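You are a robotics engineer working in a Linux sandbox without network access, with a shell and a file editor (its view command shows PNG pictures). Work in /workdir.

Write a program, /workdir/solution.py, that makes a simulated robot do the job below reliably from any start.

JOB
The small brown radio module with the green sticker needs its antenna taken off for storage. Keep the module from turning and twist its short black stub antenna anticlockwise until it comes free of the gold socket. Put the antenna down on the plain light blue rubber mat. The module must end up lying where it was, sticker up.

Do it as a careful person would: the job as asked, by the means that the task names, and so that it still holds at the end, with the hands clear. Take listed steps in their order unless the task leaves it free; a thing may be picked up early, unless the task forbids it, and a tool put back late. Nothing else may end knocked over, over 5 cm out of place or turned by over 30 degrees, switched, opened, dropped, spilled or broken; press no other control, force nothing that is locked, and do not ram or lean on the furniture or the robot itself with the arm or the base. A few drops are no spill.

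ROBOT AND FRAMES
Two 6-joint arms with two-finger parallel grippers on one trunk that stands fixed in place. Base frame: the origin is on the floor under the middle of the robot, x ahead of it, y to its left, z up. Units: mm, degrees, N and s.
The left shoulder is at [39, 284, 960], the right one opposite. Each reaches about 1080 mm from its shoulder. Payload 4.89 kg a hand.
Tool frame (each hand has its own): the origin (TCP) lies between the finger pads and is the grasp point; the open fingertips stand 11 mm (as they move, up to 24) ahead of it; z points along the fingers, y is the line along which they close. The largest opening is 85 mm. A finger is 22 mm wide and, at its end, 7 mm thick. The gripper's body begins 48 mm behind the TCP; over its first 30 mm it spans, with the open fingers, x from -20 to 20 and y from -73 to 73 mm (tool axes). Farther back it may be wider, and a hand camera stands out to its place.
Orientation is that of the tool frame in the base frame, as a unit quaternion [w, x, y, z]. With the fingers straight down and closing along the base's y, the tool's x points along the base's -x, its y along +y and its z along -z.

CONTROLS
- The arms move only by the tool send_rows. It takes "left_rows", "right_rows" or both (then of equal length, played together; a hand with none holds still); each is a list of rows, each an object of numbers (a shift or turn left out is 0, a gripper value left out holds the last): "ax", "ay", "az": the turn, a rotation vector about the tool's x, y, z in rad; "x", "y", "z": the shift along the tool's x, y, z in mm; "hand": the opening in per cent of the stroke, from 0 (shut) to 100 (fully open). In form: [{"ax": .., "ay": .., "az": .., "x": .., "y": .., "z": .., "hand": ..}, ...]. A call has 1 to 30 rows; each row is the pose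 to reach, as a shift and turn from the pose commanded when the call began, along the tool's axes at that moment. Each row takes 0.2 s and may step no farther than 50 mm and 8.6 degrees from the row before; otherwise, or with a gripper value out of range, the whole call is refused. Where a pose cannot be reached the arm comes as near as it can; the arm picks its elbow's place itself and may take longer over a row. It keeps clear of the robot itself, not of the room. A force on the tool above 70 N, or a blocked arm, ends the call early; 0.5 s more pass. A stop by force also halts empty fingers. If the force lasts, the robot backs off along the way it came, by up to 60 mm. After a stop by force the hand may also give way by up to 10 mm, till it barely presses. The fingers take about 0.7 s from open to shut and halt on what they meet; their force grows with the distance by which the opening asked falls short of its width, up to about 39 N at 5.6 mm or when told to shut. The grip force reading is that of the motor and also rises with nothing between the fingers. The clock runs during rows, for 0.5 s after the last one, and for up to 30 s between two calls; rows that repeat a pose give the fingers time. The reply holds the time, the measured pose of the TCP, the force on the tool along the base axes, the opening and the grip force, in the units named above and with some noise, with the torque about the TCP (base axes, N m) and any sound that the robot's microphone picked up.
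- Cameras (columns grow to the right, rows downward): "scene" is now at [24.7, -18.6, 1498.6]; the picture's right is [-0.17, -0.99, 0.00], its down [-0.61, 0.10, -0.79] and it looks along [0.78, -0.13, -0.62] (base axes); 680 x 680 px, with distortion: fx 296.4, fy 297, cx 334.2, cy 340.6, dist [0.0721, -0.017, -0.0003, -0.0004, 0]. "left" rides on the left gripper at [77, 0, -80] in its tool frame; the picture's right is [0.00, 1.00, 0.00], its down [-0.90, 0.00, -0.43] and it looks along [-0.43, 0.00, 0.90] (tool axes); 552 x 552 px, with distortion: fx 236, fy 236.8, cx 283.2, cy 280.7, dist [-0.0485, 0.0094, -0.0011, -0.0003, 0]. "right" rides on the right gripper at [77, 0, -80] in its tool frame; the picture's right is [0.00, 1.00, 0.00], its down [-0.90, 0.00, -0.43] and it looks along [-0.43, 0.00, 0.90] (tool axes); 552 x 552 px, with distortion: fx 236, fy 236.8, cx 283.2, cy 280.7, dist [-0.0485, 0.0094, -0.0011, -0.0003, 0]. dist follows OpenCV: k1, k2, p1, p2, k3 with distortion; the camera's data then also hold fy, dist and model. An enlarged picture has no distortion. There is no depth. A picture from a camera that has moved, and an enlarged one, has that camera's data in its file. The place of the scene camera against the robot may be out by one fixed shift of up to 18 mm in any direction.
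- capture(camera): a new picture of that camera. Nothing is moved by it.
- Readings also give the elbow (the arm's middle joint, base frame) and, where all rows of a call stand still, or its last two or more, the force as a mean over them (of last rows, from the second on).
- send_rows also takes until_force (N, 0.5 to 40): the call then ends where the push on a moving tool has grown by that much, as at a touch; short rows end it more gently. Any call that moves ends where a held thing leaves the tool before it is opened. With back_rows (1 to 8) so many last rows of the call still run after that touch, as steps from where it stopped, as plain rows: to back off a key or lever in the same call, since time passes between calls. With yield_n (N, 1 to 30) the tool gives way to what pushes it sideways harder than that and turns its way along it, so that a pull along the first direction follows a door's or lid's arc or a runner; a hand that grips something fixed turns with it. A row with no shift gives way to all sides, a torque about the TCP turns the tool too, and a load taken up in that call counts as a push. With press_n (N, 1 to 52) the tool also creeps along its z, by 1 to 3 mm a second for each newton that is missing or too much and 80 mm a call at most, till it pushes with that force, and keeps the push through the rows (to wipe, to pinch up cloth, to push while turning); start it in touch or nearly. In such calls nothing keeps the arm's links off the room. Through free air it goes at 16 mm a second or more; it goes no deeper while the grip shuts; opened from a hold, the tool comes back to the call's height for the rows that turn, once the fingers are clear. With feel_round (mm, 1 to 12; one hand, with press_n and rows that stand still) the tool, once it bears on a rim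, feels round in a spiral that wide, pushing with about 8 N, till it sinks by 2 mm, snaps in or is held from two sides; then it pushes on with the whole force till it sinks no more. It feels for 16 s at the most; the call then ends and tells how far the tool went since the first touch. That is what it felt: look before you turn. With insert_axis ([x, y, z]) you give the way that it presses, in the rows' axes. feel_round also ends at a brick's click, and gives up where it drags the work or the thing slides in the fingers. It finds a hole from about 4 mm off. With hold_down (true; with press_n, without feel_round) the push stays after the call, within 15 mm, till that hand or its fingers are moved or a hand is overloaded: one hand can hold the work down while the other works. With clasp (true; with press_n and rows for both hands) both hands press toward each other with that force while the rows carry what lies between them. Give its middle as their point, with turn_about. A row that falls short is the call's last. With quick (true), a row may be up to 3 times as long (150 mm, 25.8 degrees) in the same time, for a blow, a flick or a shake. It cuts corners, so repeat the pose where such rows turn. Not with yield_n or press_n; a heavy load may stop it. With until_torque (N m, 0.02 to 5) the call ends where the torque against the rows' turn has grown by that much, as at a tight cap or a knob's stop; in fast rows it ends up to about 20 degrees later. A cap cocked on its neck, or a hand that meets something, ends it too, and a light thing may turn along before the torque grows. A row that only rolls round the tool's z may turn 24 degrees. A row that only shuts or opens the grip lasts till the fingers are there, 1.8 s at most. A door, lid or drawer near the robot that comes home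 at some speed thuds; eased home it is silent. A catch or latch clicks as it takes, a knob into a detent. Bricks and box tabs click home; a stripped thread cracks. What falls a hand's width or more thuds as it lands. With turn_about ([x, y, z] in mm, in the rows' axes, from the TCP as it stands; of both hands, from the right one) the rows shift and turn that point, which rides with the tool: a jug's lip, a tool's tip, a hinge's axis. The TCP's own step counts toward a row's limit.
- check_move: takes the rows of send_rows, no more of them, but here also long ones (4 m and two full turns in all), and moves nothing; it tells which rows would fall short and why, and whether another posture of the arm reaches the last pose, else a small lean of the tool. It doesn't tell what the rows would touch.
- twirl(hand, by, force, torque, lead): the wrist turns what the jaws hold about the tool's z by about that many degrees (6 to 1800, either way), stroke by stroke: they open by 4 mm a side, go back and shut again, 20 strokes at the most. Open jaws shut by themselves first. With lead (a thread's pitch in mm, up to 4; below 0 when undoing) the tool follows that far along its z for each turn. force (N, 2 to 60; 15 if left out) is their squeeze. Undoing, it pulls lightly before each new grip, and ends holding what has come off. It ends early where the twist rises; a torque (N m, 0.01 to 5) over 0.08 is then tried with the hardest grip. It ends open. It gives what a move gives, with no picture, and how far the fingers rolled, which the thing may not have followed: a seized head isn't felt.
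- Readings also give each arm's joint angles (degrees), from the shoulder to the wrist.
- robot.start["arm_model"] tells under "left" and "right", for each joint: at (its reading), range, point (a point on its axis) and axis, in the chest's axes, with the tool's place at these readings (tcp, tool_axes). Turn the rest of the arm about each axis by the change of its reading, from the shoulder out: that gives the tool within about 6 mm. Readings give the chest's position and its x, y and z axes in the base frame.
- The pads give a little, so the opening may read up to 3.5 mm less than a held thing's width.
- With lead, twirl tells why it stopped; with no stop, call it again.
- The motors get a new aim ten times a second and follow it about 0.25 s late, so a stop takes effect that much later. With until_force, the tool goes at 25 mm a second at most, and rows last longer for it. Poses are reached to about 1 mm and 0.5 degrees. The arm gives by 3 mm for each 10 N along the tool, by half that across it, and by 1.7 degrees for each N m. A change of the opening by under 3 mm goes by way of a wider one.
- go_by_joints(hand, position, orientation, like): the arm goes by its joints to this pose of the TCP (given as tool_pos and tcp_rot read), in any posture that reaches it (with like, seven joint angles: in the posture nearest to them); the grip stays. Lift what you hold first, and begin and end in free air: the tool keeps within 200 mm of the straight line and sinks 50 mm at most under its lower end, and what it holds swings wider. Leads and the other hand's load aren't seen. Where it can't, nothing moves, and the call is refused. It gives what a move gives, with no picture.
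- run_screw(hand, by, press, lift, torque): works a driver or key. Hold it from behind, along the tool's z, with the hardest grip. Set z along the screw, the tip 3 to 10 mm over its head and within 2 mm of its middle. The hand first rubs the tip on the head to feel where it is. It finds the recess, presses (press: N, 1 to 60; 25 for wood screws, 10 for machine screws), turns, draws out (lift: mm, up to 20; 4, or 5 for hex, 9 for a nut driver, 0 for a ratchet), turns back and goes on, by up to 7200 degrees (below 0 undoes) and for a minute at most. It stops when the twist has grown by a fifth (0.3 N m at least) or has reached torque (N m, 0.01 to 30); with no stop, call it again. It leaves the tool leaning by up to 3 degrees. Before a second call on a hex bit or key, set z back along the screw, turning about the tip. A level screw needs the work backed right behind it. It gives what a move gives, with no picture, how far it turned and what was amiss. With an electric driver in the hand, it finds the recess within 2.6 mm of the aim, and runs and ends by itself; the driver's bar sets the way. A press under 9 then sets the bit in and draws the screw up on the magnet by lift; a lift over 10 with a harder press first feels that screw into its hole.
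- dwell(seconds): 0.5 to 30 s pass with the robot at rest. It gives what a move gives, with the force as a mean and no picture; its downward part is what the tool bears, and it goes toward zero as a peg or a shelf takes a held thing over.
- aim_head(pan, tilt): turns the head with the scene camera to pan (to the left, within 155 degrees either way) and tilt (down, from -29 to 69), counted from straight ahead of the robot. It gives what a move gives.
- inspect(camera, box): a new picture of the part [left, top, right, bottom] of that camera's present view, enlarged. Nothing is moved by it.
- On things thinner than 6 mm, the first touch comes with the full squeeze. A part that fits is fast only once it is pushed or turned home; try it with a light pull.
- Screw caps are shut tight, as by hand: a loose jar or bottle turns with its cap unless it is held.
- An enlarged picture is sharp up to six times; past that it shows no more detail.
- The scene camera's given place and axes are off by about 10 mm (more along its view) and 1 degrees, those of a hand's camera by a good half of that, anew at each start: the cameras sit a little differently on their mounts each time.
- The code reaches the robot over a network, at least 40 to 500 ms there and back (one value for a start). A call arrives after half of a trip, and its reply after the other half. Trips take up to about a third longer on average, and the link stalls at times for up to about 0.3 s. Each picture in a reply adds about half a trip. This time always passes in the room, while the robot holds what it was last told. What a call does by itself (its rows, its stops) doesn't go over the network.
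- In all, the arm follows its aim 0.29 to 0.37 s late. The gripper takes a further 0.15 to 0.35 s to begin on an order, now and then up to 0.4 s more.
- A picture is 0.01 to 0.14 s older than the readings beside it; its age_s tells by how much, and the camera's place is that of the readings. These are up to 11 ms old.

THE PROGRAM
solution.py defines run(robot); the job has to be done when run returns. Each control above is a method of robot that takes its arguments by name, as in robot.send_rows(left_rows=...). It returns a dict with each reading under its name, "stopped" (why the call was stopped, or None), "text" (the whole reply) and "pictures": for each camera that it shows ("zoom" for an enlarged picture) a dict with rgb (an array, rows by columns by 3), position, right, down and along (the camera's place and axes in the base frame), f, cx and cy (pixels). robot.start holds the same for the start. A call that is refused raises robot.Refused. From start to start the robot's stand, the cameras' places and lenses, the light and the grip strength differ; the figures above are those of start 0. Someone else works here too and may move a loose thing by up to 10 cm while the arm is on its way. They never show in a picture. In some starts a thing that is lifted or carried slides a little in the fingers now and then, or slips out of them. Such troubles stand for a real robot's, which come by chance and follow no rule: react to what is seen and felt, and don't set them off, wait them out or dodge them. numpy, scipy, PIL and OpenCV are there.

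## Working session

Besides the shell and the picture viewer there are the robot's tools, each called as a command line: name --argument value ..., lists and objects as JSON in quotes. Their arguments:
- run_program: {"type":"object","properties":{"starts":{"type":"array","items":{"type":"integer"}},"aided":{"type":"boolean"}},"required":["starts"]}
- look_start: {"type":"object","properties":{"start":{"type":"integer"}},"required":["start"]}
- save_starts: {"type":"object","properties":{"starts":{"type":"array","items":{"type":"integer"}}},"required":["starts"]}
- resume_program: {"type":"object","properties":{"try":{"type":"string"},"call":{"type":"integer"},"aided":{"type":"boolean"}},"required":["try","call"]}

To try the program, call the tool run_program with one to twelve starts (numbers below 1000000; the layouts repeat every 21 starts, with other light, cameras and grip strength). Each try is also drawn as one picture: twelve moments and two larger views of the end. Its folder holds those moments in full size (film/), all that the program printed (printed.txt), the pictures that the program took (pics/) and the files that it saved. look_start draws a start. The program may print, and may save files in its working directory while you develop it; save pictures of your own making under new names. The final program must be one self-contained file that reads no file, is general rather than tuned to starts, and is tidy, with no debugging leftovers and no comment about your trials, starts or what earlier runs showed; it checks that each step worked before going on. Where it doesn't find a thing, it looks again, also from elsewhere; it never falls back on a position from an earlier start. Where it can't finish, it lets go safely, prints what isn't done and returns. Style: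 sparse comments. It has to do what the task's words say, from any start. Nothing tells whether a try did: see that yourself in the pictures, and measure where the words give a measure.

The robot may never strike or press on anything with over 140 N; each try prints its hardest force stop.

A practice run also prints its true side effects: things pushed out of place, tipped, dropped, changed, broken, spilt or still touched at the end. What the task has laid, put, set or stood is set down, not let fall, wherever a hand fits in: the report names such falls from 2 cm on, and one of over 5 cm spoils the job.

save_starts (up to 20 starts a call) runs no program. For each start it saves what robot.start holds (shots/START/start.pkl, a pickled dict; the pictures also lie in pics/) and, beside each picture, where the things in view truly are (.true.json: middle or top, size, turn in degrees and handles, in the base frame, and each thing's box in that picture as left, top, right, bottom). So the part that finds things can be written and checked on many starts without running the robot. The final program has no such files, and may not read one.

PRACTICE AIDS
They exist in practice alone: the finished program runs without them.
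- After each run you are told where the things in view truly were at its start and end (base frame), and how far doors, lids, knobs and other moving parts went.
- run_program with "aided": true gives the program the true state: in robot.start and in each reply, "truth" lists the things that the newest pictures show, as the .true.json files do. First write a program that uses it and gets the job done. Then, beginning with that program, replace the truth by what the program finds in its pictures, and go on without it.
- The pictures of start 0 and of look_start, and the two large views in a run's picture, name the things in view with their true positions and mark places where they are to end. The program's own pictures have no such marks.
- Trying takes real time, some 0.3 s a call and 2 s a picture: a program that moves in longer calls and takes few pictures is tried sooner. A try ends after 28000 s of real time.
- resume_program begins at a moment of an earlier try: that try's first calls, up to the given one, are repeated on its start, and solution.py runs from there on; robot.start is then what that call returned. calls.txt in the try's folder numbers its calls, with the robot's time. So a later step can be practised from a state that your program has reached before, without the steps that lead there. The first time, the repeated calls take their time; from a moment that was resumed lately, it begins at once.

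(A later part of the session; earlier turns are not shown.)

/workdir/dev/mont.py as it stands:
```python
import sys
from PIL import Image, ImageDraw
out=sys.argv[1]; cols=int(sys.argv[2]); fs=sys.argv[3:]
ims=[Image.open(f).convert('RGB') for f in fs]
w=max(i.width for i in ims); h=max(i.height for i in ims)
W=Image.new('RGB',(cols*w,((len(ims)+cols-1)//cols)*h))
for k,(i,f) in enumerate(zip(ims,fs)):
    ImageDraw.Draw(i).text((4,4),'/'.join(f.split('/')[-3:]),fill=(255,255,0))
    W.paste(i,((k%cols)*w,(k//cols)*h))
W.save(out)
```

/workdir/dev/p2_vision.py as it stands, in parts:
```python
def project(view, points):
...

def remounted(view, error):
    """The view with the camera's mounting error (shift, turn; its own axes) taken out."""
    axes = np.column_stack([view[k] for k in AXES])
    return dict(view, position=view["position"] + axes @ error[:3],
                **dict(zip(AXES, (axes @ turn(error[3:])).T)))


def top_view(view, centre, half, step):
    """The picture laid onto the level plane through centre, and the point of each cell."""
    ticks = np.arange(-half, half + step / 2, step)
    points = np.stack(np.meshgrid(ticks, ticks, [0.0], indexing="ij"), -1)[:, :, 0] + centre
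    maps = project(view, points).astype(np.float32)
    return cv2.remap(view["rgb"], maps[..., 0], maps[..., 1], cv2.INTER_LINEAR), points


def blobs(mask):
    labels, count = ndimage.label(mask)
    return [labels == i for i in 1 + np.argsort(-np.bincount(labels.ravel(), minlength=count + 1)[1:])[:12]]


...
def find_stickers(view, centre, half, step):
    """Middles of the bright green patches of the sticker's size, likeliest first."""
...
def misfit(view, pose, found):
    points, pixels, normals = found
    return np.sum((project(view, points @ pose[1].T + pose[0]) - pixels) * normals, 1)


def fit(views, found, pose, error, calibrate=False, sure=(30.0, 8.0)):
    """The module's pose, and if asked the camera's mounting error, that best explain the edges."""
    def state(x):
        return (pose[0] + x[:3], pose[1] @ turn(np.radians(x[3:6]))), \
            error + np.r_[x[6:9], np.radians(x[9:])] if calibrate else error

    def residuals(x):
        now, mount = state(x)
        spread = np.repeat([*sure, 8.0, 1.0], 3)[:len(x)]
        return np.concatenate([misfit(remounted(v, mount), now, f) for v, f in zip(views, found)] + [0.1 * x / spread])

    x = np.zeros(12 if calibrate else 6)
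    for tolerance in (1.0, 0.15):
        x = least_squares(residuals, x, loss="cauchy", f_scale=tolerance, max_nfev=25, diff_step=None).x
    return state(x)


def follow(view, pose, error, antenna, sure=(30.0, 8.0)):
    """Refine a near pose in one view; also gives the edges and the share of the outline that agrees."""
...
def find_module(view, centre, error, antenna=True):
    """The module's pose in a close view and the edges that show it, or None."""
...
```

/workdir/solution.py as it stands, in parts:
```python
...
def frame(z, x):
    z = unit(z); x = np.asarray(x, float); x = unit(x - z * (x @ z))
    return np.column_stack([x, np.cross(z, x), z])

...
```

```bash
cd /workdir && cat > dev/p1_geom.py <<'EOF'
"""Unscrew the stub antenna from the radio module and lay it on the light blue mat.

The right hand pinches the module while the left hand turns the antenna off stroke by stroke.
Poses are pairs of a position and a matrix of axes, in the base frame.
"""
import math

import cv2
import numpy as np
from scipy import ndimage
from scipy.optimize import least_squares
from scipy.spatial.transform import Rotation

UP = np.array([0.0, 0.0, 1.0])
AXES = ("right", "down", "along")
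SIDE = {"left": 1, "right": -1}
BENCH_GUESS = 800.0  # aims the first looks; the height is then measured

# The module in its own frame: origin mid top face, x toward the sticker, z along the antenna.
RIM = np.array([[-32.35, -15.2], [32.35, -15.2], [32.35, 15.2], [-32.35, 15.2]])
STICKER = np.array([[18.95, -7.85], [32.4, -7.3], [31.85, 14.8], [18.3, 14.25]])
SOCKET = np.array([12.65, -8.55, 0.0])
BOARD_WIDTH = 31.0
BOARD_HEIGHT = 5.6  # of the origin over the bench
PITCH = 7.0  # pin headers prop up the end away from the sticker
ANTENNA_TOP, ANTENNA_LENGTH, ANTENNA_RADIUS = 52.5, 49.0, 3.6
MAT_SIZE = np.array([110.0, 150.0])
FINGER_CORNER = np.array([11.0, 0.0, 22.5])


class Trouble(Exception):
    pass


def unit(v):
    return np.asarray(v, float) / np.linalg.norm(v)


def distance(a, b):
    return float(np.linalg.norm(a - b))


def heading(degrees):
    return np.array([math.cos(math.radians(degrees)), math.sin(math.radians(degrees)), 0.0])


def bearing(v):
    return math.degrees(math.atan2(v[1], v[0]))


def turn(vector):
    return Rotation.from_rotvec(vector).as_matrix()


def turn_between(a, b):
    return Rotation.from_matrix(a.T @ b).as_rotvec()


def degrees_between(a, b):
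    return math.degrees(np.linalg.norm(turn_between(a, b)))


def tilt_to(z):
    """The least turn that takes straight down to z."""
    cross = np.cross(-UP, z)
    return cross / max(np.linalg.norm(cross), 1e-9) * math.acos(np.clip(-z[2], -1, 1))


def tool_axes(tilt, roll):
    """A tool that points down with its camera toward the bearing roll, and is then tilted."""
    return turn(tilt) @ np.column_stack([heading(roll), heading(roll - 90), -UP])


def tilt_and_roll(axes):
    tilt = tilt_to(axes[:, 2])
    return tilt, bearing(turn(tilt).T @ axes[:, 0])


def leaning(azimuth, slope, camera_up):
    """A tool that points toward the azimuth, so many degrees below level."""
    return tool_axes(heading(azimuth - 90) * math.radians(90 - slope), azimuth + (0 if camera_up else 180))


def raised(pose, height):
    return pose[0] + height * UP, pose[1]


def drawn_back(pose, length):
    return pose[0] - length * pose[1][:, 2], pose[1]


EOF
cat > dev/p2b_vision.py <<'EOF'


def find_mat(view, centre, half, least_fill):
    """The pose of the light blue rectangle of the mat's size (x along its short side), or None."""
    step = half / 150
    rgb, points = top_view(view, centre, half, step)
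    r, g, b = np.moveaxis(cv2.GaussianBlur(rgb, (0, 0), 1.0).astype(np.float32), -1, 0)
    blue = (b - r > 0.22 * (b + 25)) & (g > r + 8) & (b > 60)
    for blob in blobs(ndimage.binary_opening(blue, iterations=2)):
        spots = points[blob][:, :2].astype(np.float32)
        middle, size, angle = cv2.minAreaRect(spots)
        fill = cv2.contourArea(cv2.convexHull(spots)) / max(size[0] * size[1], 1)
        if np.all(np.abs(np.sort(size) / MAT_SIZE - 1) < 0.15) and fill > least_fill:
            return np.array([*middle, centre[2]]), turn(math.radians(angle + 90 * (size[0] > size[1])) * UP)
    return None


def find_antenna(view, centre, half):
    """Middle and direction of the antenna lying flat, a black bar that ends in a gold nut, or None."""
    rgb, points = top_view(view, centre, half, 1.0)
    r, g, b = np.moveaxis(rgb.astype(np.float32), -1, 0)
    layers = np.dstack([np.log(np.maximum(np.maximum(r, g), b) + 12), (np.minimum(r, 1.3 * g) - b) / (r + 40), r + g + b > 0])
    size = int(1.42 * len(r))
    best = (0.0, None)
    for angle in range(0, 360, 4):
        warp = cv2.getRotationMatrix2D(((len(r) - 1) / 2,) * 2, angle, 1.0)
        warp[:, 2] += (size - len(r)) / 2
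        grey, gold, seen = np.moveaxis(cv2.warpAffine(layers.astype(np.float32), warp, (size, size)), -1, 0)

        def at(image, along, across=0):
            return np.roll(image, (-across, -along), (0, 1))

        strip, patch, gold = cv2.blur(grey, (11, 3)), cv2.blur(grey, (3, 3)), cv2.blur(gold, (5, 5))
        body = cv2.blur(grey, (11, 5))
        trough = np.minimum(at(strip, 0, -7), at(strip, 0, 7)) - body
        bar = np.minimum.reduce([at(trough, -18), at(trough, -6), at(trough, 6)])
        tip = at(patch, -30) - at(body, -18)
        nut = np.minimum(at(gold, 20), at(gold, 20) - at(gold, 10))
        score = (bar + 0.3 * tip + nut) * ((bar > 0.2) & (tip > 0.2) & (nut > 0.08) & (cv2.blur(seen, (61, 17)) > 0.99))
        row, column = np.unravel_index(score.argmax(), score.shape)
        if score[row, column] > best[0]:
            ends = (cv2.invertAffineTransform(warp) @ [[column, column + 1], [row, row], [1, 1]])[::-1].T
            best = score[row, column], (points[0, 0] + [*ends[0], 0], np.r_[ends[1] - ends[0], 0])
    return best[1]


def room_on(mat, middle, direction):
    """How far inside the mat's edges an antenna lies."""
    extent = np.abs((middle - mat[0]) @ mat[1]) + np.abs(direction @ mat[1]) * ANTENNA_LENGTH / 2
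    return float(np.min(MAT_SIZE / 2 - extent[:2]))


EOF
cat > dev/p3_rig.py <<'EOF'
class Rig:
    """The robot, the poses last asked of its hands, and their cameras."""

    def __init__(self, robot):
        self.robot, self.now = robot, robot.start
        self.model = robot.start["arm_model"]
        self.aim = {hand: self.pose(hand) for hand in SIDE}
        self.error = {camera: np.zeros(6) for camera in (*SIDE, "scene")}
        self.lens = {}
        for hand, (position, axes) in self.aim.items():
            self.lens[hand] = carried(robot.start["pictures"][hand], -axes.T @ position, axes.T)

    def pose(self, hand):
        w, x, y, z = self.now[hand + "_tcp_rot"]
        return np.array(self.now[hand + "_tool_pos"], float), Rotation.from_quat([x, y, z, w]).as_matrix()

    def width(self, hand):
        return self.now[hand + "_width"]

    def outward(self, hand, point):
        return bearing(point - self.model[hand]["point"][0])

    def route(self, hand, poses, step, sweep):
        """Poses on the way through the given ones; the wrist rolls the way that keeps it off its stops."""
        sense = -np.dot(self.model[hand]["axis"][-1], self.model[hand]["tool_axes"][2])
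        wrist = sense * self.now[hand + "_joint angles"][-1]
        way = [self.aim[hand]]
        for goal, axes in poses:
            position, (tilt, roll), (end_tilt, end_roll) = way[-1][0], tilt_and_roll(way[-1][1]), tilt_and_roll(axes)
            rolled = (end_roll - roll + 180) % 360 - 180
            if abs(wrist + rolled) > 190:
                rolled -= math.copysign(360, wrist + rolled)
            wrist += rolled
            angle = math.hypot(rolled, 1.3 * math.degrees(distance(tilt, end_tilt)))
            count = math.ceil(max(distance(position, goal) / step, angle / sweep, 1))
            for t in np.arange(1, count + 1) / count:
                way.append((position + t * (goal - position), tool_axes(tilt + t * (end_tilt - tilt), roll + t * rolled)))
        return way[1:]

    def rows(self, hand, way):
        position, axes = self.aim[hand]
        return [dict(zip(("x", "y", "z", "ax", "ay", "az"),
                         map(float, np.r_[(p - position) @ axes, turn_between(axes, a)]))) for p, a in way]

    def reaches(self, hand, *poses):
        way = self.route(hand, poses, 400, 60)
        try:
            return bool(self.robot.check_move(**{hand + "_rows": self.rows(hand, way)})["every row is in reach"])
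        except self.robot.Refused:
            return False

    def move(self, hand, *poses, step=35, sweep=7, rest=1, **options):
        """Go through the poses; tells whether the hand got there without being stopped."""
        way = self.route(hand, poses, step, sweep)
        for first in range(0, len(way), 22):
            part = way[first:first + 22] + way[-1:] * (rest if first + 22 >= len(way) else 0)
            self.now = self.robot.send_rows(**{hand + "_rows": self.rows(hand, part)}, **options)
            self.aim[hand] = part[-1]
            position, axes = self.pose(hand)
            if self.now["stopped"] or distance(position, part[-1][0]) > 8 or degrees_between(axes, part[-1][1]) > 4:
                self.aim[hand] = position, axes
                return False
        return True

    def go(self, hand, *poses, **options):
        if not self.move(hand, *poses, **options):
            raise Trouble(f"the {hand} hand didn't get where it was sent ({self.now['stopped'] or 'out of reach'})")

    def grip(self, hand, opening):
        """Set the fingers, in per cent of their stroke, and give the width that they come to."""
        self.now = self.robot.send_rows(**{hand + "_rows": [{"hand": opening}] * 3})
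        return self.width(hand)

    def force(self, hand):
        return np.array(self.now[hand + "_mean force"], float)

    def picture(self, camera):
        return self.robot.capture(camera=camera)["pictures"][camera]

    def zoom(self, camera, target, half):
        """An enlarged picture that spans so many mm to each side of the target."""
        lens = self.picture(camera) if camera == "scene" else carried(self.lens[camera], *self.pose(camera))
        lens = remounted(lens, self.error[camera])
        size = min(lens["rgb"].shape[:2]) - 1
        span = int(np.clip(2 * half * lens["f"] / max((target - lens["position"]) @ lens["along"], 1), size / 6, size))
        left, top = (int(np.clip(c - span / 2, 0, size - span)) for c in project(lens, target))
        return self.robot.inspect(camera=camera, box=[left, top, left + span, top + span])["pictures"]["zoom"]

    def true_zoom(self, camera, target, half):
        return remounted(self.zoom(camera, target, half), self.error[camera])

    def face(self, hand, target, axes, length):
        """Point the hand's camera at the target from that far off, leaning outward if need be."""
        lens = self.lens[hand]
        for lean in (0, 10, 20, 30):
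            leant = turn(heading(self.outward(hand, target) - 90) * math.radians(lean)) @ axes
            pose = target - leant @ (lens["position"] + length * lens["along"]), leant
            way = [pose]
            position, now = self.aim[hand]
            if position[2] < pose[0][2] and distance(position[:2], pose[0][:2]) > 80:
                way.insert(0, (np.r_[position[:2], pose[0][2]], now))
            if self.reaches(hand, *way):
                self.go(hand, *way, rest=2)
                return True
        return False

    def stand_aside(self, hand):
        position, axes = self.aim[hand]
        back = position - 40 * heading(self.outward(hand, position)) + np.clip(BENCH_GUESS + 130 - position[2], 0, 100) * UP
        self.go(hand, (back, axes), (np.array([450, 520 * SIDE[hand], BENCH_GUESS + 300]), tool_axes(0 * UP, 180)), step=45)


EOF
cat > dev/p4_job.py <<'EOF'
class Job:
    def __init__(self, robot):
        self.rig = Rig(robot)
        self.bench = BENCH_GUESS
        self.module = self.home = self.mat = None
        self.held = None  # the hand with the loose antenna, and the antenna's middle and axis in its frame
        self.to_do = ["the antenna isn't off the module", "the antenna isn't on the mat",
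                      "the module wasn't seen lying in its place"]

    def on_bench(self, point, height=0.0):
        return np.array([point[0], point[1], self.bench + height])

    def bench_views(self, hand):
        """Wide views of the bench with their middles: from the head, then from a free hand."""
        rig = self.rig
        for y in (0, -250, 250, -500, 500):
            centre = self.on_bench([860, y], 3)
            rig.robot.aim_head(pan=bearing(centre), tilt=38)
            yield rig.zoom("scene", centre, 300), centre
        for y in (300, 100, -100):
            centre = self.on_bench([800, y * SIDE[hand]], 3)
            if rig.face(hand, centre, leaning(rig.outward(hand, centre), 75, False), 430):
                yield remounted(rig.picture(hand), rig.error[hand]), centre
        rig.stand_aside(hand)

    def search_mat(self):
        for view, centre in self.bench_views("right"):
            self.mat = find_mat(view, centre, 300, 0.86)
            if self.mat:
                self.rig.stand_aside("right")
                return
        raise Trouble("the light blue mat wasn't found")

    def search_module(self):
        for view, centre in self.bench_views("left"):
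            for sticker in find_stickers(view, centre, 300, 1.2)[:2]:
                if self.survey(sticker) or self.survey_anew(sticker):
                    return
        raise Trouble("the module wasn't found")

    def survey(self, target):
        """Measure the module from several sides, which also shows how the left camera is mounted."""
        rig, views, found, pose = self.rig, [], [], None
        for roll, length in ((180, 270), (100, 210), (20, 200), (None, 190)):
            axes = tool_axes(0 * UP, roll) if roll else self.watching(pose)
            if not rig.face("left", target + 10 * UP, axes, length):
                continue
            view = rig.zoom("left", target + 10 * UP, 60 if pose else 90)
            seen = find_module(view, target, rig.error["left"])
            if not seen:
                return False
            pose, target = seen[0], seen[0][0]
            views.append(view)
            found.append(seen[1])
        if len(views) < 3:
            return False
        pose, error = fit(views, found, pose, rig.error["left"], calibrate=True)
        worst = max(np.median(np.abs(misfit(remounted(v, error), pose, f))) for v, f in zip(views, found))
        if worst > 0.25:
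            return False
        self.module, rig.error["left"], self.bench = pose, error, pose[0][2] - BOARD_HEIGHT
        return True

    def survey_anew(self, near):
        """Look round with the left camera for a module that isn't where it was, and measure it there."""
        rig = self.rig
        for _ in range(2):
            near = self.on_bench(near, 3)
            if not rig.face("left", near, tool_axes(0 * UP, 130), 280):
                return False
            stickers = find_stickers(rig.true_zoom("left", near, 200), near, 200, 0.8)
            if not stickers:
                return False
            near = stickers[0]
            if self.survey(near):
                return True
        return False

    @staticmethod
    def watching(module):
        """Axes of the left hand that show the module from the side and leave room for the right hand."""
        return leaning((bearing(module[1][:, 0]) if module else 0) - 90, 66, False)

    def sight_module(self, antenna=True):
        """The module's pose as the left camera shows it now, if it is near where it was."""
        view = self.rig.zoom("left", self.module[0] + 12 * UP, 58)
        error = self.rig.error["left"]
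        pose, _, share = follow(view, self.module, error, antenna)
        if share > 0.5:
            return pose
        seen = find_module(view, self.module[0], error, antenna)
        return seen[0] if seen else None

    def module_stays(self, shift, angle, antenna=True):
        pose = self.sight_module(antenna)
        if pose and distance(pose[0], self.module[0]) < shift and degrees_between(pose[1], self.module[1]) < angle:
            self.module = pose
            return True
        return False

    def pinch(self):
        """Hold the module by its long edges, at the raised end, with the right hand."""
        rig, (origin, board) = self.rig, self.module
        axes = leaning(bearing(board[:, 0]), 45, False)
        touch = self.on_bench(origin - 24 * board[:, 0]) - axes @ FINGER_CORNER, axes
        hover = raised(drawn_back(touch, 30), 50)
        if not rig.reaches("right", hover, touch):
            raise Trouble("the module is out of the right hand's reach")
        rig.grip("right", 55)
        rig.go("right", hover)
        if not self.module_stays(3, 4):
            return False
        self.home = self.module
        if rig.move("right", raised(touch, 12), step=5, until_force=5):
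            rig.move("right", raised(touch, -5), step=2, until_force=3)
            if rig.now["stopped"] and abs(rig.aim["right"][0][2] - touch[0][2]) < 4:
                rig.go("right", raised(rig.aim["right"], 2))
                if self.module_stays(3, 4) and abs(rig.grip("right", 0) - BOARD_WIDTH) < 3.5 and self.module_stays(6, 8):
                    return True
        self.release_module()
        return False

    def release_module(self):
        self.rig.grip("right", 55)
        self.rig.go("right", raised(drawn_back(self.rig.aim["right"], 40), 10), step=10)

    def hold_module(self):
        for _ in range(4):
            if self.pinch():
                return
            self.rig.stand_aside("right")
            if not self.survey_anew(self.module[0]):
                self.rig.stand_aside("left")
                self.search_module()
        raise Trouble("the module couldn't be held")

    def around_antenna(self, roll):
        origin, board = self.module
        return origin + board @ (SOCKET + (ANTENNA_TOP + 2) * UP), tool_axes(tilt_to(-board[:, 2]), roll)

    def straddle_antenna(self):
        """Set the open left fingers round the antenna's tip; gives the rolls between which they can turn."""
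        rig, ahead = self.rig, bearing(self.module[1][:, 0])
        last = ahead + 110
        for first in ahead + np.array([5, 20, 35, 50]):
            grasp = self.around_antenna(first)
            if rig.reaches("left", drawn_back(grasp, 40), grasp, self.around_antenna(first - 4), self.around_antenna(last)):
                break
        else:
            raise Trouble("the antenna is out of the left hand's reach")
        rig.grip("left", 25)
        for _ in range(3):
            rig.go("left", drawn_back(self.around_antenna(first), 40), rest=2)
            if self.module_stays(6, 8) and rig.move("left", self.around_antenna(first), step=5, until_force=4):
                return first, last
        raise Trouble("the fingers couldn't be set round the antenna")

    def comes_away(self, pose):
        """Pull gently along the antenna: one that still sits on its thread pulls back."""
        rig = self.rig
        rest = rig.force("left")
        for length in (4, 9):
            if not rig.move("left", drawn_back(pose, length), step=2.5, rest=4):
                return False
            if (rig.force("left") - rest) @ pose[1][:, 2] > 1.3:
                return False
        return True

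    def unscrew(self):
        rig = self.rig
        first, last = self.straddle_antenna()
        for _ in range(30):
            begin, end = self.around_antenna(first), self.around_antenna(last)
            if not 4 < rig.grip("left", 0) < 11:
                raise Trouble("the antenna isn't between the fingers")
            rig.go("left", end, sweep=14, rest=4)
            if self.comes_away(end):
                self.held = "left", (2 + ANTENNA_LENGTH / 2) * UP, UP
                self.to_do.pop(0)
                rig.move("left", drawn_back(end, 20), step=5)
                return
            rig.go("left", end, step=2.5)
            rig.grip("left", 19)
            if abs(rig.width("right") - BOARD_WIDTH) > 3.5:
                raise Trouble("the module slipped from the right hand")
            rig.go("left", begin, sweep=22)
        raise Trouble("the antenna doesn't come free")

    def holding(self):
        return self.rig.width(self.held[0]) > 4

    def laying_pose(self, hold, spot, azimuth):
        """Where the hand is when the antenna, held like that, just meets the surface at the spot."""
        axes = leaning(azimuth, 40, True)
        _, middle, axis = hold
        height = abs((axes @ axis)[2]) * ANTENNA_LENGTH / 2 + ANTENNA_RADIUS
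        return spot + height * UP - axes @ middle, axes

    def plan_laying(self, hold, *before):
        """The spot nearest the mat's middle at which the hand can lay the antenna, and its azimuth there."""
        rig, hand, (centre, sides) = self.rig, hold[0], self.mat
        outward = rig.outward(hand, centre)
        for share in (0.0, 0.3, 0.6, 1.0):
            for azimuth in (outward + 20 * SIDE[hand], outward - 20 * SIDE[hand]):
                slack = MAT_SIZE / 2 - 12 - np.abs(heading(azimuth) @ sides[:, :2]) * ANTENNA_LENGTH / 2
                spot = self.on_bench(centre - share * sides[:, :2] @ (slack * np.sign(heading(outward) @ sides[:, :2])), 2)
                pose = self.laying_pose(hold, spot, azimuth)
                beyond = pose[0] + 8 * heading(outward), pose[1]
                if rig.reaches(hand, *before, raised(pose, 40), beyond):
                    return spot, azimuth
        return None

    def set_down(self, pose):
        """Lower the antenna till it touches, let go and draw back."""
        rig, hand = self.rig, self.held[0]
        if rig.move(hand, raised(pose, 12), step=5, until_force=3):
            rig.move(hand, raised(pose, -16), step=1.5, until_force=1.5)
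        if self.holding() and rig.aim[hand][0][2] > pose[0][2] + 20:
            rig.move(hand, raised(pose, 40), step=10)
            return False
        rig.grip(hand, 22)
        self.held = None
        rig.go(hand, raised(drawn_back(rig.aim[hand], 30), 20), step=10)
        return True

    def carry_to_mat(self):
        """Carry the antenna low over the bench and lay it down; it may be lost on the way."""
        rig, hand = self.rig, self.held[0]
        for _ in range(6):
            plan = self.plan_laying(self.held)
            if not plan:
                plan = self.halfway()
                pose = self.laying_pose(self.held, *plan)
                if rig.move(hand, raised(pose, 40), step=20, sweep=5) and self.set_down(pose):
                    return
            pose = self.laying_pose(self.held, *plan)
            arrived = rig.move(hand, raised(pose, 40), step=20, sweep=5)
            if not self.holding():
                self.held = None
                return
            mat = find_mat(remounted(rig.picture(hand), rig.error[hand]), plan[0], 230, 0.6)
            if not mat:
                self.search_mat()
                continue
            self.mat = mat
            if arrived and room_on(mat, plan[0], heading(plan[1])) > 6 and self.set_down(pose):
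                return
        raise Trouble("the antenna couldn't be laid on the mat")

    def search_antenna(self, near):
        """The antenna's middle and direction where it lies, and the mat as the same look shows it."""
        rig = self.rig
        rig.grip("left", 100)
        places = [near, self.mat[0], (self.mat[0] + self.home[0]) / 2, self.home[0]]
        places += [near + 150 * heading(a) for a in (180, 90, -90)]
        for swing in (22, 60):
            for place in places:
                place = self.on_bench(place, 5)
                if rig.face("left", place, leaning(rig.outward("left", place) + swing, 50, True), 240):
                    view = rig.true_zoom("left", place, 150)
                    lying = find_antenna(view, place, 160)
                    if lying:
                        self.mat = find_mat(view, self.on_bench(place, 2), 200, 0.8) or self.mat
                        return lying
        raise Trouble("the antenna was lost from sight")

    def pick_up(self, middle, direction):
        """Take the lying antenna with a hand that can also bring it to the mat."""
        rig = self.rig
        options = []
        for hand in SIDE:
            azimuth = bearing(direction * np.sign(direction @ heading(rig.outward(hand, middle))))
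            for skew in (0, 12, -12):
                axes = leaning(azimuth + skew, 55, True)
                grasp = self.on_bench(middle, 1.5) - axes @ (FINGER_CORNER * [-1, 1, 1]), axes
                hold = hand, (self.on_bench(middle, ANTENNA_RADIUS) - grasp[0]) @ axes, heading(azimuth + skew) @ axes
                if rig.reaches(hand, raised(grasp, 70), grasp):
                    options.append((not self.plan_laying(hold, raised(grasp, 70)), hold, grasp))
                    break
        if not options:
            raise Trouble("the antenna lies out of reach")
        _, hold, grasp = min(options, key=lambda option: option[0])
        hand = hold[0]
        if hand == "right":
            rig.stand_aside("left")
        rig.grip(hand, 28)
        rig.go(hand, raised(grasp, 70))
        if rig.move(hand, raised(grasp, 10), step=5, until_force=4):
            rig.move(hand, raised(grasp, -5), step=1.5, until_force=2)
        rig.go(hand, raised(rig.aim[hand], 1.5))
        if rig.aim[hand][0][2] < grasp[0][2] + 6 and 4 < rig.grip(hand, 0) < 11:
            self.held = hold
        else:
            rig.grip(hand, 28)
        rig.move(hand, raised(rig.aim[hand], 35), step=10)
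        return hand

    def bring_antenna(self):
        rig, hand = self.rig, "left"
        for _ in range(6):
            if self.held and self.holding():
                self.carry_to_mat()
            self.held = None
            near = rig.aim[hand][0] + 50 * rig.aim[hand][1][:, 2]
            if hand == "right":
                rig.stand_aside("right")
            lying = self.search_antenna(near)
            if room_on(self.mat, *lying) > 2:
                self.to_do.pop(0)
                return
            hand = self.pick_up(*lying)
        raise Trouble("the antenna didn't stay on the mat")

    def check_module(self):
        self.module = self.home
        for axes in (self.watching(self.home), tool_axes(0 * UP, 170)):
            if self.rig.face("left", self.home[0], axes, 230) and self.module_stays(20, 15, antenna=False):
                self.to_do.pop()
                return
        raise Trouble("the module isn't to be seen as it lay")

    def work(self):
        for hand in SIDE:
            self.rig.stand_aside(hand)
        self.search_mat()
        self.search_module()
        self.hold_module()
        self.unscrew()
        self.release_module()
        self.rig.stand_aside("right")
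        self.bring_antenna()
        self.check_module()
        self.rig.stand_aside("left")


def run(robot):
    job = Job(robot)
    job.work()
EOF
python3 - <<'EOF'
s=open('/workdir/dev/p2_vision.py').read()
if 'def carried' not in s:
    s=s.replace('def remounted(','''def carried(view, shift, axes):
    return dict(view, position=axes @ view["position"] + shift, **{k: axes @ view[k] for k in AXES})


def remounted(''')
s=s.replace(", diff_step=None","").rstrip('\n')+'\n'
open('/workdir/dev/p2_vision.py','w').write(s)
EOF
cat > dev/debug_tail.py <<'EOF'


_run = run
def run(robot):
    import traceback, time
    np.set_printoptions(precision=1, suppress=True, linewidth=200)
    def wrap(cls, name, show):
        f = getattr(cls, name)
        def g(self, *a, **k):
            r = f(self, *a, **k)
            show(self, name, a, r)
            return r
        setattr(cls, name, g)
    def brief(s, n, a, r):
        print(f"{s.rig.now['time']:.0f}s", n, r if isinstance(r, (bool, str, tuple)) else '', end='; ')
    for n in ('search_mat', 'survey', 'survey_anew', 'pinch', 'straddle_antenna', 'unscrew', 'plan_laying', 'set_down', 'search_antenna', 'pick_up', 'check_module'):
        wrap(Job, n, brief)
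    ca = Job.comes_away
    def ca2(s, pose):
        f0 = s.rig.force('left'); r = ca(s, pose)
        print('[', (f0 @ pose[1]), round((s.rig.force('left') - f0) @ pose[1][:, 2], 1), end='] ')
        return r
    Job.comes_away = ca2
    mv = Rig.move
    def mv2(s, hand, *p, **k):
        r = mv(s, hand, *p, **k)
        if not r: print('<stop', hand, s.pose(hand)[0], str(s.now['stopped'])[:70], 'w', s.width(hand), end='> ')
        return r
    Rig.move = mv2
    sm = Job.sight_module
    def sm2(s, antenna=True):
        r = sm(s, antenna)
        print('(', None if not r else (round(distance(r[0], s.module[0]), 1), round(degrees_between(r[1], s.module[1]), 1)), end=') ')
        return r
    Job.sight_module = sm2
    try:
        _run(robot)
    except Exception:
        traceback.print_exc()
EOF
cat > dev/build.sh <<'EOF'
#!/bin/sh
cd /workdir
cat dev/p1_geom.py dev/p2_vision.py dev/p2b_vision.py dev/p3_rig.py dev/p4_job.py "$@" > solution.py
python3 -m pyflakes solution.py 2>/dev/null; python3 -c "import ast;ast.parse(open('solution.py').read())"
EOF
chmod +x dev/build.sh; dev/build.sh dev/debug_tail.py
python3 - <<'EOF'
import sys,pickle,json,time; sys.path.insert(0,'/workdir')
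from solution import *
np.set_printoptions(precision=2,suppress=True)
print(leaning(0,45,False)); print(leaning(-10,40,True)); print(tilt_and_roll(leaning(-10,40,True)))
def load(p):
    v=json.load(open(p+'.json')); v={k:(np.array(x) if isinstance(x,list) else x) for k,x in v.items()}; v['rgb']=cv2.imread(p+'.png')[...,::-1].copy(); return v
print(open('/workdir/runs/012_start0/pics/123_left.json').read())
for s in range(1,13):
    V=pickle.load(open(f'/workdir/runs/013_start{s}/views.pkl','rb')); M=np.array(V[0][4]['radio module']['centre'])
    m=find_mat(V[4][1],M+[160,-265,-3],230,0.86); print(m and (m[0]-M,bearing(m[1][:,0])), find_antenna(V[4][1],M+[160,-265,0],160))
EOF
```

```text
[[-0.71  0.    0.71]
 [ 0.    1.    0.  ]
 [-0.71  0.   -0.71]]
[[ 0.63 -0.17  0.75]
 [-0.11 -0.98 -0.13]
 [ 0.77  0.   -0.64]]
(array([-0.15, -0.86,  0.  ]), -10.0)
{"position": [885.2, -152.0, 986.6], "right": [-0.1703, -0.9854, -0.0026], "down": [-0.8944, 0.1556, -0.4193], "along": [0.4135, -0.069, -0.9079], "f": 236.0, "cx": 283.2, "cy": 280.7, "fy": 236.8, "dist": [-0.0485, 0.0094, -0.0011, -0.0003, 0], "model": "radial", "age_s": 0.03}
(array([ 155.4 , -268.07,   -3.  ]), 0.0) (array([899.84,  25.11, 805.  ]), array([ 1.  , -0.03,  0.  ]))
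(array([ 154.63, -270.37,   -3.  ]), 180.0) (array([954.84, -25.07, 805.  ]), array([ 1.  , -0.03,  0.  ]))
(array([ 174.57, -274.2 ,   -3.  ]), 180.0) (array([968.73, -78.55, 805.  ]), array([ 1.  , -0.03,  0.  ]))
(array([ 150.8 , -264.23,   -3.  ]), 0.0) (array([1022.42,  -18.8 ,  805.  ]), array([0.21, 0.98, 0.  ]))
(array([ 158.47, -262.7 ,   -3.  ]), 180.0) (array([957.08, -18.14, 805.  ]), array([ 1.  , -0.03,  0.  ]))
(array([ 155.4 , -261.17,   -3.  ]), 0.0) (array([957.73, -73.09, 805.  ]), array([ 0.99, -0.1 ,  0.  ]))
(array([ 166.9, -269.6,   -3. ]), 180.0) (array([1043.37,  -21.21,  805.  ]), array([0.21, 0.98, 0.  ]))
(array([ 150.03, -264.23,   -3.  ]), 180.0) (array([942.61, -23.51, 805.  ]), array([ 0.99, -0.1 ,  0.  ]))
(array([ 158.36, -265.65,   -3.  ]), 0.7161561846733091) (array([952.81, -76.  , 805.  ]), array([ 1.  , -0.03,  0.  ]))
(array([ 158.47, -263.47,   -3.  ]), 180.0) (array([905.08,  31.93, 805.  ]), array([ 1.  , -0.03,  0.  ]))
(array([ 153.1, -265. ,   -3. ]), 0.0) (array([939.81, -25.54, 805.  ]), array([ 1.  , -0.03,  0.  ]))
(array([ 154.63, -256.57,   -3.  ]), 180.0) (array([1078.68, -110.04,  805.  ]), array([0.14, 0.99, 0.  ]))
```

run_program --starts '[0,1,2]'

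```text
start 0: the program ran to its end; ended at 24 s after 33 calls; force stops 0; side effects: none; picture: runs/014_start0/film.png
truly, at the start (base frame, mm): radio module middle [791.0, 80.0, 805.0], turned 0.0 degrees; stub antenna middle [807.0, 71.0, 832.0], turned 0.0 degrees; blue repair board middle [790.0, -400.0, 801.0], turned -90.0 degrees; flux pen middle [876.0, -186.0, 806.0], turned -88.0 degrees; coin cell marked C middle [915.0, 428.0, 802.0], turned 30.0 degrees
truly, at the end (base frame, mm): radio module middle [791.0, 80.0, 805.0], turned 0.0 degrees
10s search_mat ; 10s survey False; 10s survey_anew False; Traceback (most recent call last):
  File "solution.py", line 785, in run
    _run(robot)
    ~~~~^^^^^^^
  File "solution.py", line 748, in run
    job.work()
    ~~~~~~~~^^
  File "solution.py", line 736, in work
    self.search_module()
    ~~~~~~~~~~~~~~~~~~^^
  File "solution.py", line 447, in search_module
    if self.survey(sticker) or self.survey_anew(sticker):
       ~~~~~~~~~~~^^^^^^^^^
  File "solution.py", line 758, in g
    r = f(self, *a, **k)
  File "solution.py", line 456, in survey
    if not rig.face("left", target + 10 * UP, axes, length):
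           ~~~~~~~~^^^^^^^^^^^^^^^^^^^^^^^^^^^^^^^^^^^^^^^^
  File "solution.py", line 400, in face
    if self.reaches(hand, *way):
       ~~~~~~~~~~~~^^^^^^^^^^^^
  File "solution.py", line 346, in reaches
    return bool(self.robot.check_move(**{hand + "_rows": self.rows(hand, way)})["every row is in reach"])
                ~~~~~~~~~~~~~~~~~~~~~~~~~~~~~~~~~~~~~~~~~~~~~~~~~~~~~~~~~~~~~~~^^^^^^^^^^^^^^^^^^^^^^^^^
KeyError: 'every row is in reach'

start 1: the program ran to its end; ended at 13 s after 33 calls; force stops 0; side effects: none; picture: runs/014_start1/film.png
truly, at the start (base frame, mm): radio module middle [741.0, 180.0, 805.0], turned 0.0 degrees; stub antenna middle [757.0, 171.0, 832.0], turned 0.0 degrees; blue repair board middle [740.0, -300.0, 801.0], turned -90.0 degrees; flux pen middle [826.0, -86.0, 806.0], turned -88.0 degrees; coin cell marked C middle [865.0, 528.0, 802.0], turned 30.0 degrees; dark red radio development board middle [998.0, 304.0, 808.0], turned 2.0 degrees; mini USB plug middle [996.0, 374.0, 811.0], turned -178.0 degrees; coin cell marked B middle [853.0, 564.0, 802.0], turned 30.0 degrees; soldering iron cord middle [957.0, -253.0, 807.0]; purple pasted board middle [915.0, -410.0, 801.0], turned -78.0 degrees; blue heat mat middle [900.0, -85.0, 801.0], turned -90.0 degrees; flux brush middle [881.0, 46.0, 806.0], turned -10.0 degrees; coin cell marked A middle [865.0, 600.0, 802.0], turned 30.0 degrees; alcohol dispenser middle [990.0, 65.0, 842.0], turned -90.0 degrees; three-wire serial plug middle [1077.0, 272.0, 816.0], turned 91.0 degrees; black USB lead middle [1047.0, 455.0, 818.0]
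truly, at the end (base frame, mm): radio module middle [741.0, 180.0, 805.0], turned 0.0 degrees
truly, parts that move: TARE key slides from 0 (shut) to 2 (open) mm: -0 at the start, -0 to -0 on the way, -0 at the end
8s search_mat ; 8s survey False; 8s survey_anew False; Traceback (most recent call last):
  File "solution.py", line 785, in run
    _run(robot)
    ~~~~^^^^^^^
  File "solution.py", line 748, in run
    job.work()
    ~~~~~~~~^^
  File "solution.py", line 736, in work
    self.search_module()
    ~~~~~~~~~~~~~~~~~~^^
  File "solution.py", line 447, in search_module
    if self.survey(sticker) or self.survey_anew(sticker):
       ~~~~~~~~~~~^^^^^^^^^
  File "solution.py", line 758, in g
    r = f(self, *a, **k)
  File "solution.py", line 456, in survey
    if not rig.face("left", target + 10 * UP, axes, length):
           ~~~~~~~~^^^^^^^^^^^^^^^^^^^^^^^^^^^^^^^^^^^^^^^^
  File "solution.py", line 400, in face
    if self.reaches(hand, *way):
       ~~~~~~~~~~~~^^^^^^^^^^^^
  File "solution.py", line 346, in reaches
    return bool(self.robot.check_move(**{hand + "_rows": self.rows(hand, way)})["every row is in reach"])
                ~~~~~~~~~~~~~~~~~~~~~~~~~~~~~~~~~~~~~~~~~~~~~~~~~~~~~~~~~~~~~~~^^^^^^^^^^^^^^^^^^^^^^^^^
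KeyError: 'every row is in reach'

start 2: the program ran to its end; ended at 14 s after 33 calls; force stops 0; side effects: none; picture: runs/014_start2/film.png
truly, at the start (base frame, mm): radio module middle [791.0, 130.0, 805.0], turned 0.0 degrees; blue repair board middle [790.0, -350.0, 801.0], turned -90.0 degrees; stub antenna middle [807.0, 121.0, 832.0], turned 0.0 degrees; flux pen middle [876.0, -135.0, 806.0], turned -88.0 degrees; purple pasted board middle [965.0, -460.0, 801.0], turned -78.0 degrees; soldering iron cord middle [1008.0, -303.0, 807.0]; blue heat mat middle [950.0, -135.0, 801.0], turned -90.0 degrees; TARE key middle [911.0, -653.0, 822.0], slid to -0.0 (shut 0.0, open 2.0); solder reel middle [1045.0, -445.0, 813.0], turned -70.0 degrees; parts scale middle [965.0, -615.0, 811.0], turned -90.0 degrees
truly, at the end (base frame, mm): radio module middle [791.0, 130.0, 805.0], turned 0.0 degrees
truly, parts that move: TARE key slides from 0 (shut) to 2 (open) mm: -0 at the start, -0 to -0 on the way, -0 at the end
8s search_mat ; 8s survey False; 8s survey_anew False; Traceback (most recent call last):
  File "solution.py", line 785, in run
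    _run(robot)
    ~~~~^^^^^^^
  File "solution.py", line 748, in run
    job.work()
    ~~~~~~~~^^
  File "solution.py", line 736, in work
    self.search_module()
    ~~~~~~~~~~~~~~~~~~^^
  File "solution.py", line 447, in search_module
    if self.survey(sticker) or self.survey_anew(sticker):
       ~~~~~~~~~~~^^^^^^^^^
  File "solution.py", line 758, in g
    r = f(self, *a, **k)
  File "solution.py", line 456, in survey
    if not rig.face("left", target + 10 * UP, axes, length):
           ~~~~~~~~^^^^^^^^^^^^^^^^^^^^^^^^^^^^^^^^^^^^^^^^
  File "solution.py", line 400, in face
    if self.reaches(hand, *way):
       ~~~~~~~~~~~~^^^^^^^^^^^^
  File "solution.py", line 346, in reaches
    return bool(self.robot.check_move(**{hand + "_rows": self.rows(hand, way)})["every row is in reach"])
                ~~~~~~~~~~~~~~~~~~~~~~~~~~~~~~~~~~~~~~~~~~~~~~~~~~~~~~~~~~~~~~~^^^^^^^^^^^^^^^^^^^^^^^^^
KeyError: 'every row is in reach'
```

```bash
cd /workdir && cat runs/014_start0/calls.txt | tr '\n' ';'; ls runs/014_start0/pics; grep -rh -i "reach" runs/00*/printed.txt runs/01[0-2]*/printed.txt | cut -c1-600 | head -8; python3 - <<'EOF'
import sys,pickle,json,time,glob; sys.path.insert(0,'/workdir')
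from solution import *
np.set_printoptions(precision=1,suppress=True)
def load(p):
    v=json.load(open(p[:-4]+'.json')); v={k:(np.array(x) if isinstance(x,list) else x) for k,x in v.items()}; v['rgb']=cv2.imread(p)[...,::-1].copy(); return v
for s in range(3):
  for p in sorted(glob.glob(f'/workdir/runs/014_start{s}/pics/*zoom.png')):
    print(p, find_stickers(load(p),np.array([860,0,803.]),300,1.2))
EOF
python3 dev/mont.py /tmp/m.png 2 runs/014_start0/pics/*zoom.png
```

```text
1 2.9 s send_rows;2 5.8 s send_rows;3 7.3 s aim_head;4 7.7 s capture;5 8.4 s inspect;6 10.3 s send_rows;7 11.7 s aim_head;8 12.1 s capture;9 12.6 s inspect;10 13.2 s check_move;11 13.6 s check_move;12 14.0 s check_move;13 14.4 s check_move;14 14.7 s check_move;15 15.2 s check_move;16 15.6 s check_move;17 16.0 s check_move;18 16.4 s check_move;19 16.7 s check_move;20 17.1 s check_move;21 17.5 s check_move;22 17.9 s check_move;23 18.3 s check_move;24 18.6 s check_move;25 19.0 s check_move;26 19.4 s check_move;27 19.8 s check_move;28 20.1 s check_move;29 20.5 s check_move;30 22.1 s aim_head;31 22.5 s capture;32 23.0 s inspect;33 23.6 s check_move;000_left.json
000_left.png
000_right.json
000_right.png
000_scene.json
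000_scene.png
005_scene.json
005_scene.png
006_zoom.json
006_zoom.png
009_scene.json
009_scene.png
010_zoom.json
010_zoom.png
033_scene.json
033_scene.png
034_zoom.json
034_zoom.png
right [950, -185, 830] {'stopped': None, 'text': 'every row is in reach', 'every row is in reach': '', 'truth': [{'name': 'radio module', 'centre': [791.0, 80.0, 805.0], 'size': [66.0, 31.0, 9.0], 'yaw': 0.0, 'tilt': 7, 'foot_top_z': [796.0, 813.0]}, {'name': 'stub antenna', 'centre': [807.0, 71.0, 832.0], 'size': [8.0, 8.0, 49.0], 'yaw': 0.0, 'tilt': 7, 'foot_top_z': [807.0, 857.0]}, {'name': 'TARE key', 'centre': [911.0, -703.0, 822.0], 'handles': [[911.0, -703.0, 824.0]], 'moves': 'slides', 'axis': [0.0, 0.0, -1.0], 'now': -0.0, 'shut_open': [0.0, 2.0]}, {'name': 'flux brush', 'centre': [93
right [920, -185, 830] {'stopped': None, 'text': 'every row is in reach', 'every row is in reach': '', 'truth': [{'name': 'radio module', 'centre': [791.0, 80.0, 805.0], 'size': [66.0, 31.0, 9.0], 'yaw': 0.0, 'tilt': 7, 'foot_top_z': [796.0, 813.0]}, {'name': 'stub antenna', 'centre': [807.0, 71.0, 832.0], 'size': [8.0, 8.0, 49.0], 'yaw': 0.0, 'tilt': 7, 'foot_top_z': [807.0, 857.0]}, {'name': 'TARE key', 'centre': [911.0, -703.0, 822.0], 'handles': [[911.0, -703.0, 824.0]], 'moves': 'slides', 'axis': [0.0, 0.0, -1.0], 'now': -0.0, 'shut_open': [0.0, 2.0]}, {'name': 'flux brush', 'centre': [93
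right [950, -185, 900] {'stopped': None, 'text': 'right hand would fall short: row 1 (row 1: joint 3 at its end (1 is at the shoulder); short by 21.0 mm and 1.0 degrees; no clear posture reaches the last pose from here; it does with the tool turned by [21.0, -21.0, 0.0] degrees about the base axes)', 'right hand would fall short': 'row 1 (row 1: joint 3 at its end (1 is at the shoulder); short by 21.0 mm and 1.0 degrees; no clear posture reaches the last pose from here; it does with the tool turned by [21.0, -21.0, 0.0] degrees about the base axes)', 'truth': [{'name': 'radio module', 'centre'
right [950, -185, 830] {'stopped': None, 'text': 'every row is in reach', 'every row is in reach': '', 'truth': [{'name': 'radio module', 'centre': [791.0, 80.0, 805.0], 'size': [66.0, 31.0, 9.0], 'yaw': 0.0, 'tilt': 7, 'foot_top_z': [796.0, 813.0]}, {'name': 'stub antenna', 'centre': [807.0, 71.0, 832.0], 'size': [8.0, 8.0, 49.0], 'yaw': 0.0, 'tilt': 7, 'foot_top_z': [807.0, 857.0]}, {'name': 'TARE key', 'centre': [911.0, -703.0, 822.0], 'handles': [[911.0, -703.0, 824.0]], 'moves': 'slides', 'axis': [0.0, 0.0, -1.0], 'now': -0.0, 'shut_open': [0.0, 2.0]}, {'name': 'flux brush', 'centre': [93
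left [950, -185, 830] {'stopped': None, 'text': 'left hand would fall short: row 1 (row 1: joint 3 at its end (1 is at the shoulder); short by 177.0 mm and 0.0 degrees; no clear posture reaches the last pose from here)', 'left hand would fall short': 'row 1 (row 1: joint 3 at its end (1 is at the shoulder); short by 177.0 mm and 0.0 degrees; no clear posture reaches the last pose from here)', 'truth': [{'name': 'radio module', 'centre': [791.0, 80.0, 805.0], 'size': [66.0, 31.0, 9.0], 'yaw': 0.0, 'tilt': 7, 'foot_top_z': [796.0, 813.0]}, {'name': 'stub antenna', 'centre': [807.0, 71.0, 832.0],
left [920, -185, 830] {'stopped': None, 'text': 'left hand would fall short: row 1 (row 1: joint 3 at its end (1 is at the shoulder); short by 151.0 mm and 0.0 degrees; no clear posture reaches the last pose from here)', 'left hand would fall short': 'row 1 (row 1: joint 3 at its end (1 is at the shoulder); short by 151.0 mm and 0.0 degrees; no clear posture reaches the last pose from here)', 'truth': [{'name': 'radio module', 'centre': [791.0, 80.0, 805.0], 'size': [66.0, 31.0, 9.0], 'yaw': 0.0, 'tilt': 7, 'foot_top_z': [796.0, 813.0]}, {'name': 'stub antenna', 'centre': [807.0, 71.0, 832.0],
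left [950, -185, 900] {'stopped': None, 'text': 'left hand would fall short: row 1 (row 1: joint 3 at its end (1 is at the shoulder); short by 183.0 mm and 0.0 degrees; no clear posture reaches the last pose from here)', 'left hand would fall short': 'row 1 (row 1: joint 3 at its end (1 is at the shoulder); short by 183.0 mm and 0.0 degrees; no clear posture reaches the last pose from here)', 'truth': [{'name': 'radio module', 'centre': [791.0, 80.0, 805.0], 'size': [66.0, 31.0, 9.0], 'yaw': 0.0, 'tilt': 7, 'foot_top_z': [796.0, 813.0]}, {'name': 'stub antenna', 'centre': [807.0, 71.0, 832.0],
left [950, -185, 830] {'stopped': None, 'text': 'left hand would fall short: row 1 (row 1: joint 3 at its end (1 is at the shoulder); short by 126.0 mm and 4.0 degrees; no clear posture reaches the last pose from here)', 'left hand would fall short': 'row 1 (row 1: joint 3 at its end (1 is at the shoulder); short by 126.0 mm and 4.0 degrees; no clear posture reaches the last pose from here)', 'truth': [{'name': 'radio module', 'centre': [791.0, 80.0, 805.0], 'size': [66.0, 31.0, 9.0], 'yaw': 0.0, 'tilt': 7, 'foot_top_z': [796.0, 813.0]}, {'name': 'stub antenna', 'centre': [807.0, 71.0, 832.0],
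/workdir/runs/014_start0/pics/006_zoom.png [array([813.7,  85.4, 803. ])]
/workdir/runs/014_start0/pics/010_zoom.png [array([813.7,  85.3, 803. ])]
/workdir/runs/014_start0/pics/034_zoom.png []
/workdir/runs/014_start1/pics/006_zoom.png [array([806.2, 190.4, 803. ])]
/workdir/runs/014_start1/pics/010_zoom.png [array([806.2, 190.3, 803. ])]
/workdir/runs/014_start1/pics/033_zoom.png []
/workdir/runs/014_start2/pics/006_zoom.png [array([839.4, 128.4, 803. ])]
/workdir/runs/014_start2/pics/010_zoom.png [array([839.4, 128.6, 803. ])]
/workdir/runs/014_start2/pics/033_zoom.png []
```

View /tmp/m.png

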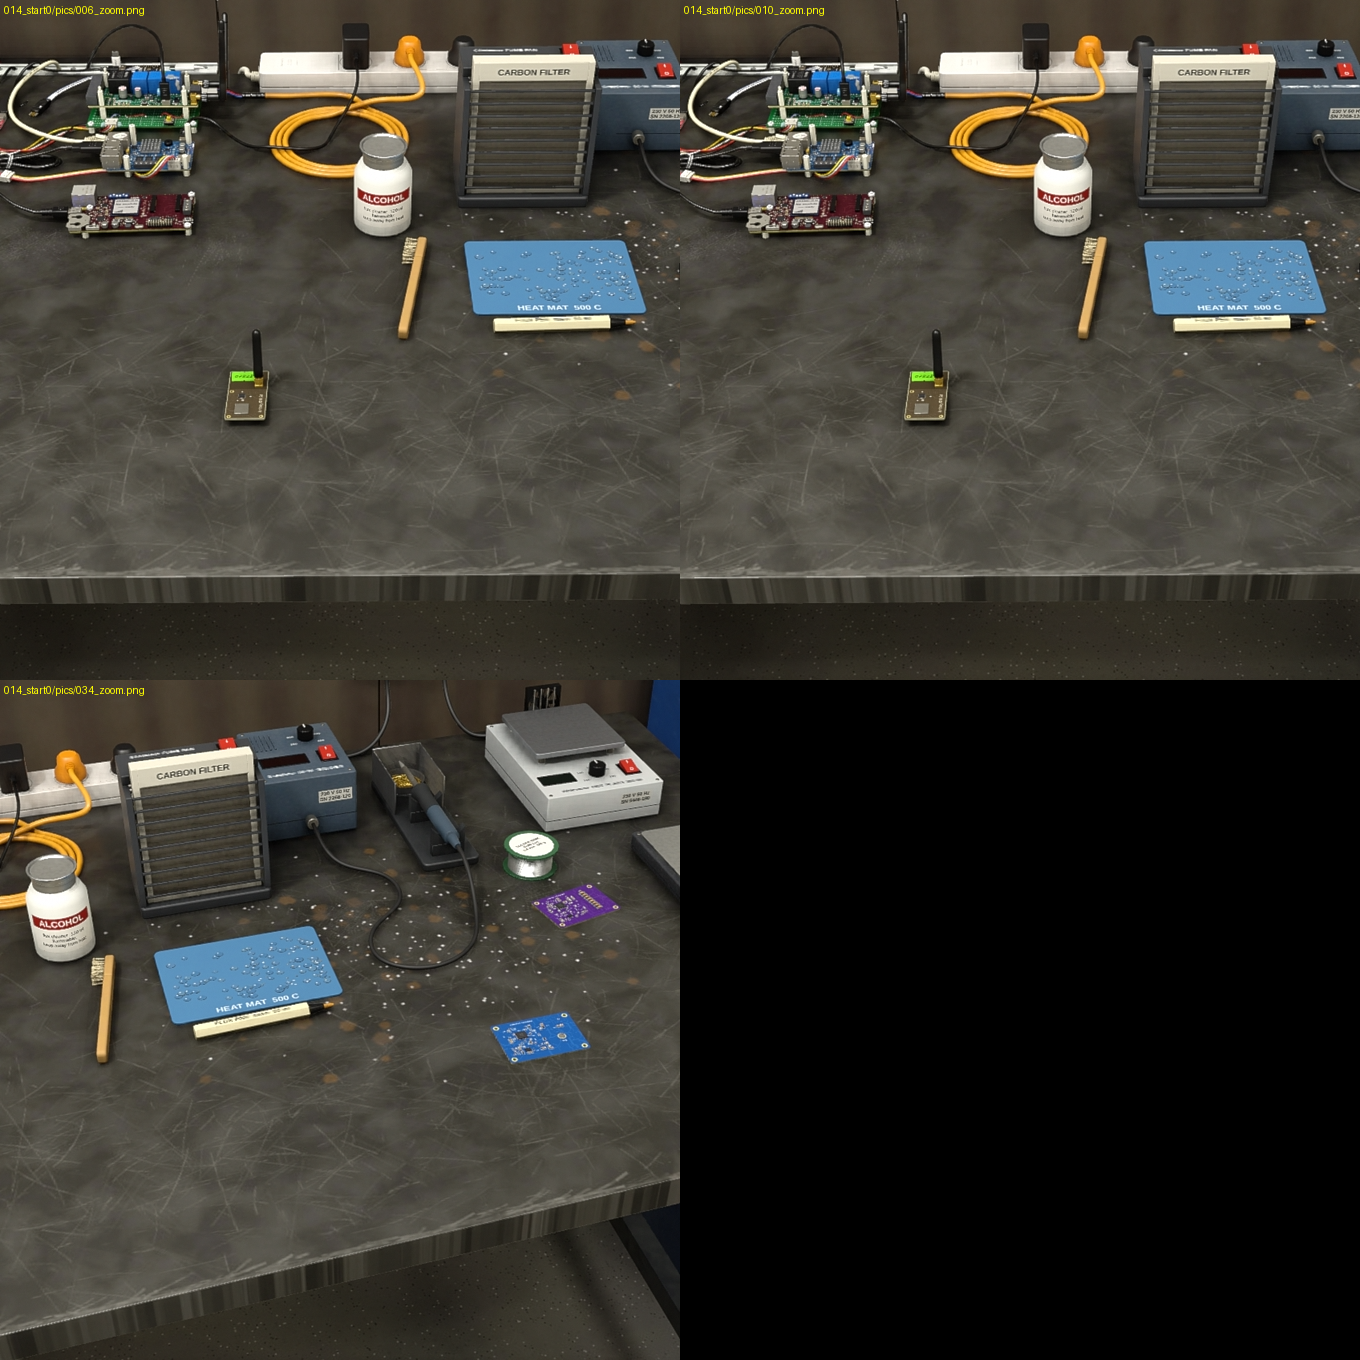

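```bash
cd /workdir && python3 - <<'EOF'
s=open('dev/p3_rig.py').read()
s=s.replace('''return bool(self.robot.check_move(**{hand + "_rows": self.rows(hand, way)})["every row is in reach"])''','''return "every row is in reach" in self.robot.check_move(**{hand + "_rows": self.rows(hand, way)})["text"]''')
open('dev/p3_rig.py','w').write(s)
s=open('dev/debug_tail.py').read()
s=s.replace('''    try:
        _run(robot)
    except Exception:
        traceback.print_exc()
''','''    _run(robot)
''')
open('dev/debug_tail.py','w').write(s)
EOF
dev/build.sh dev/debug_tail.py
```

```text
(no output)
```

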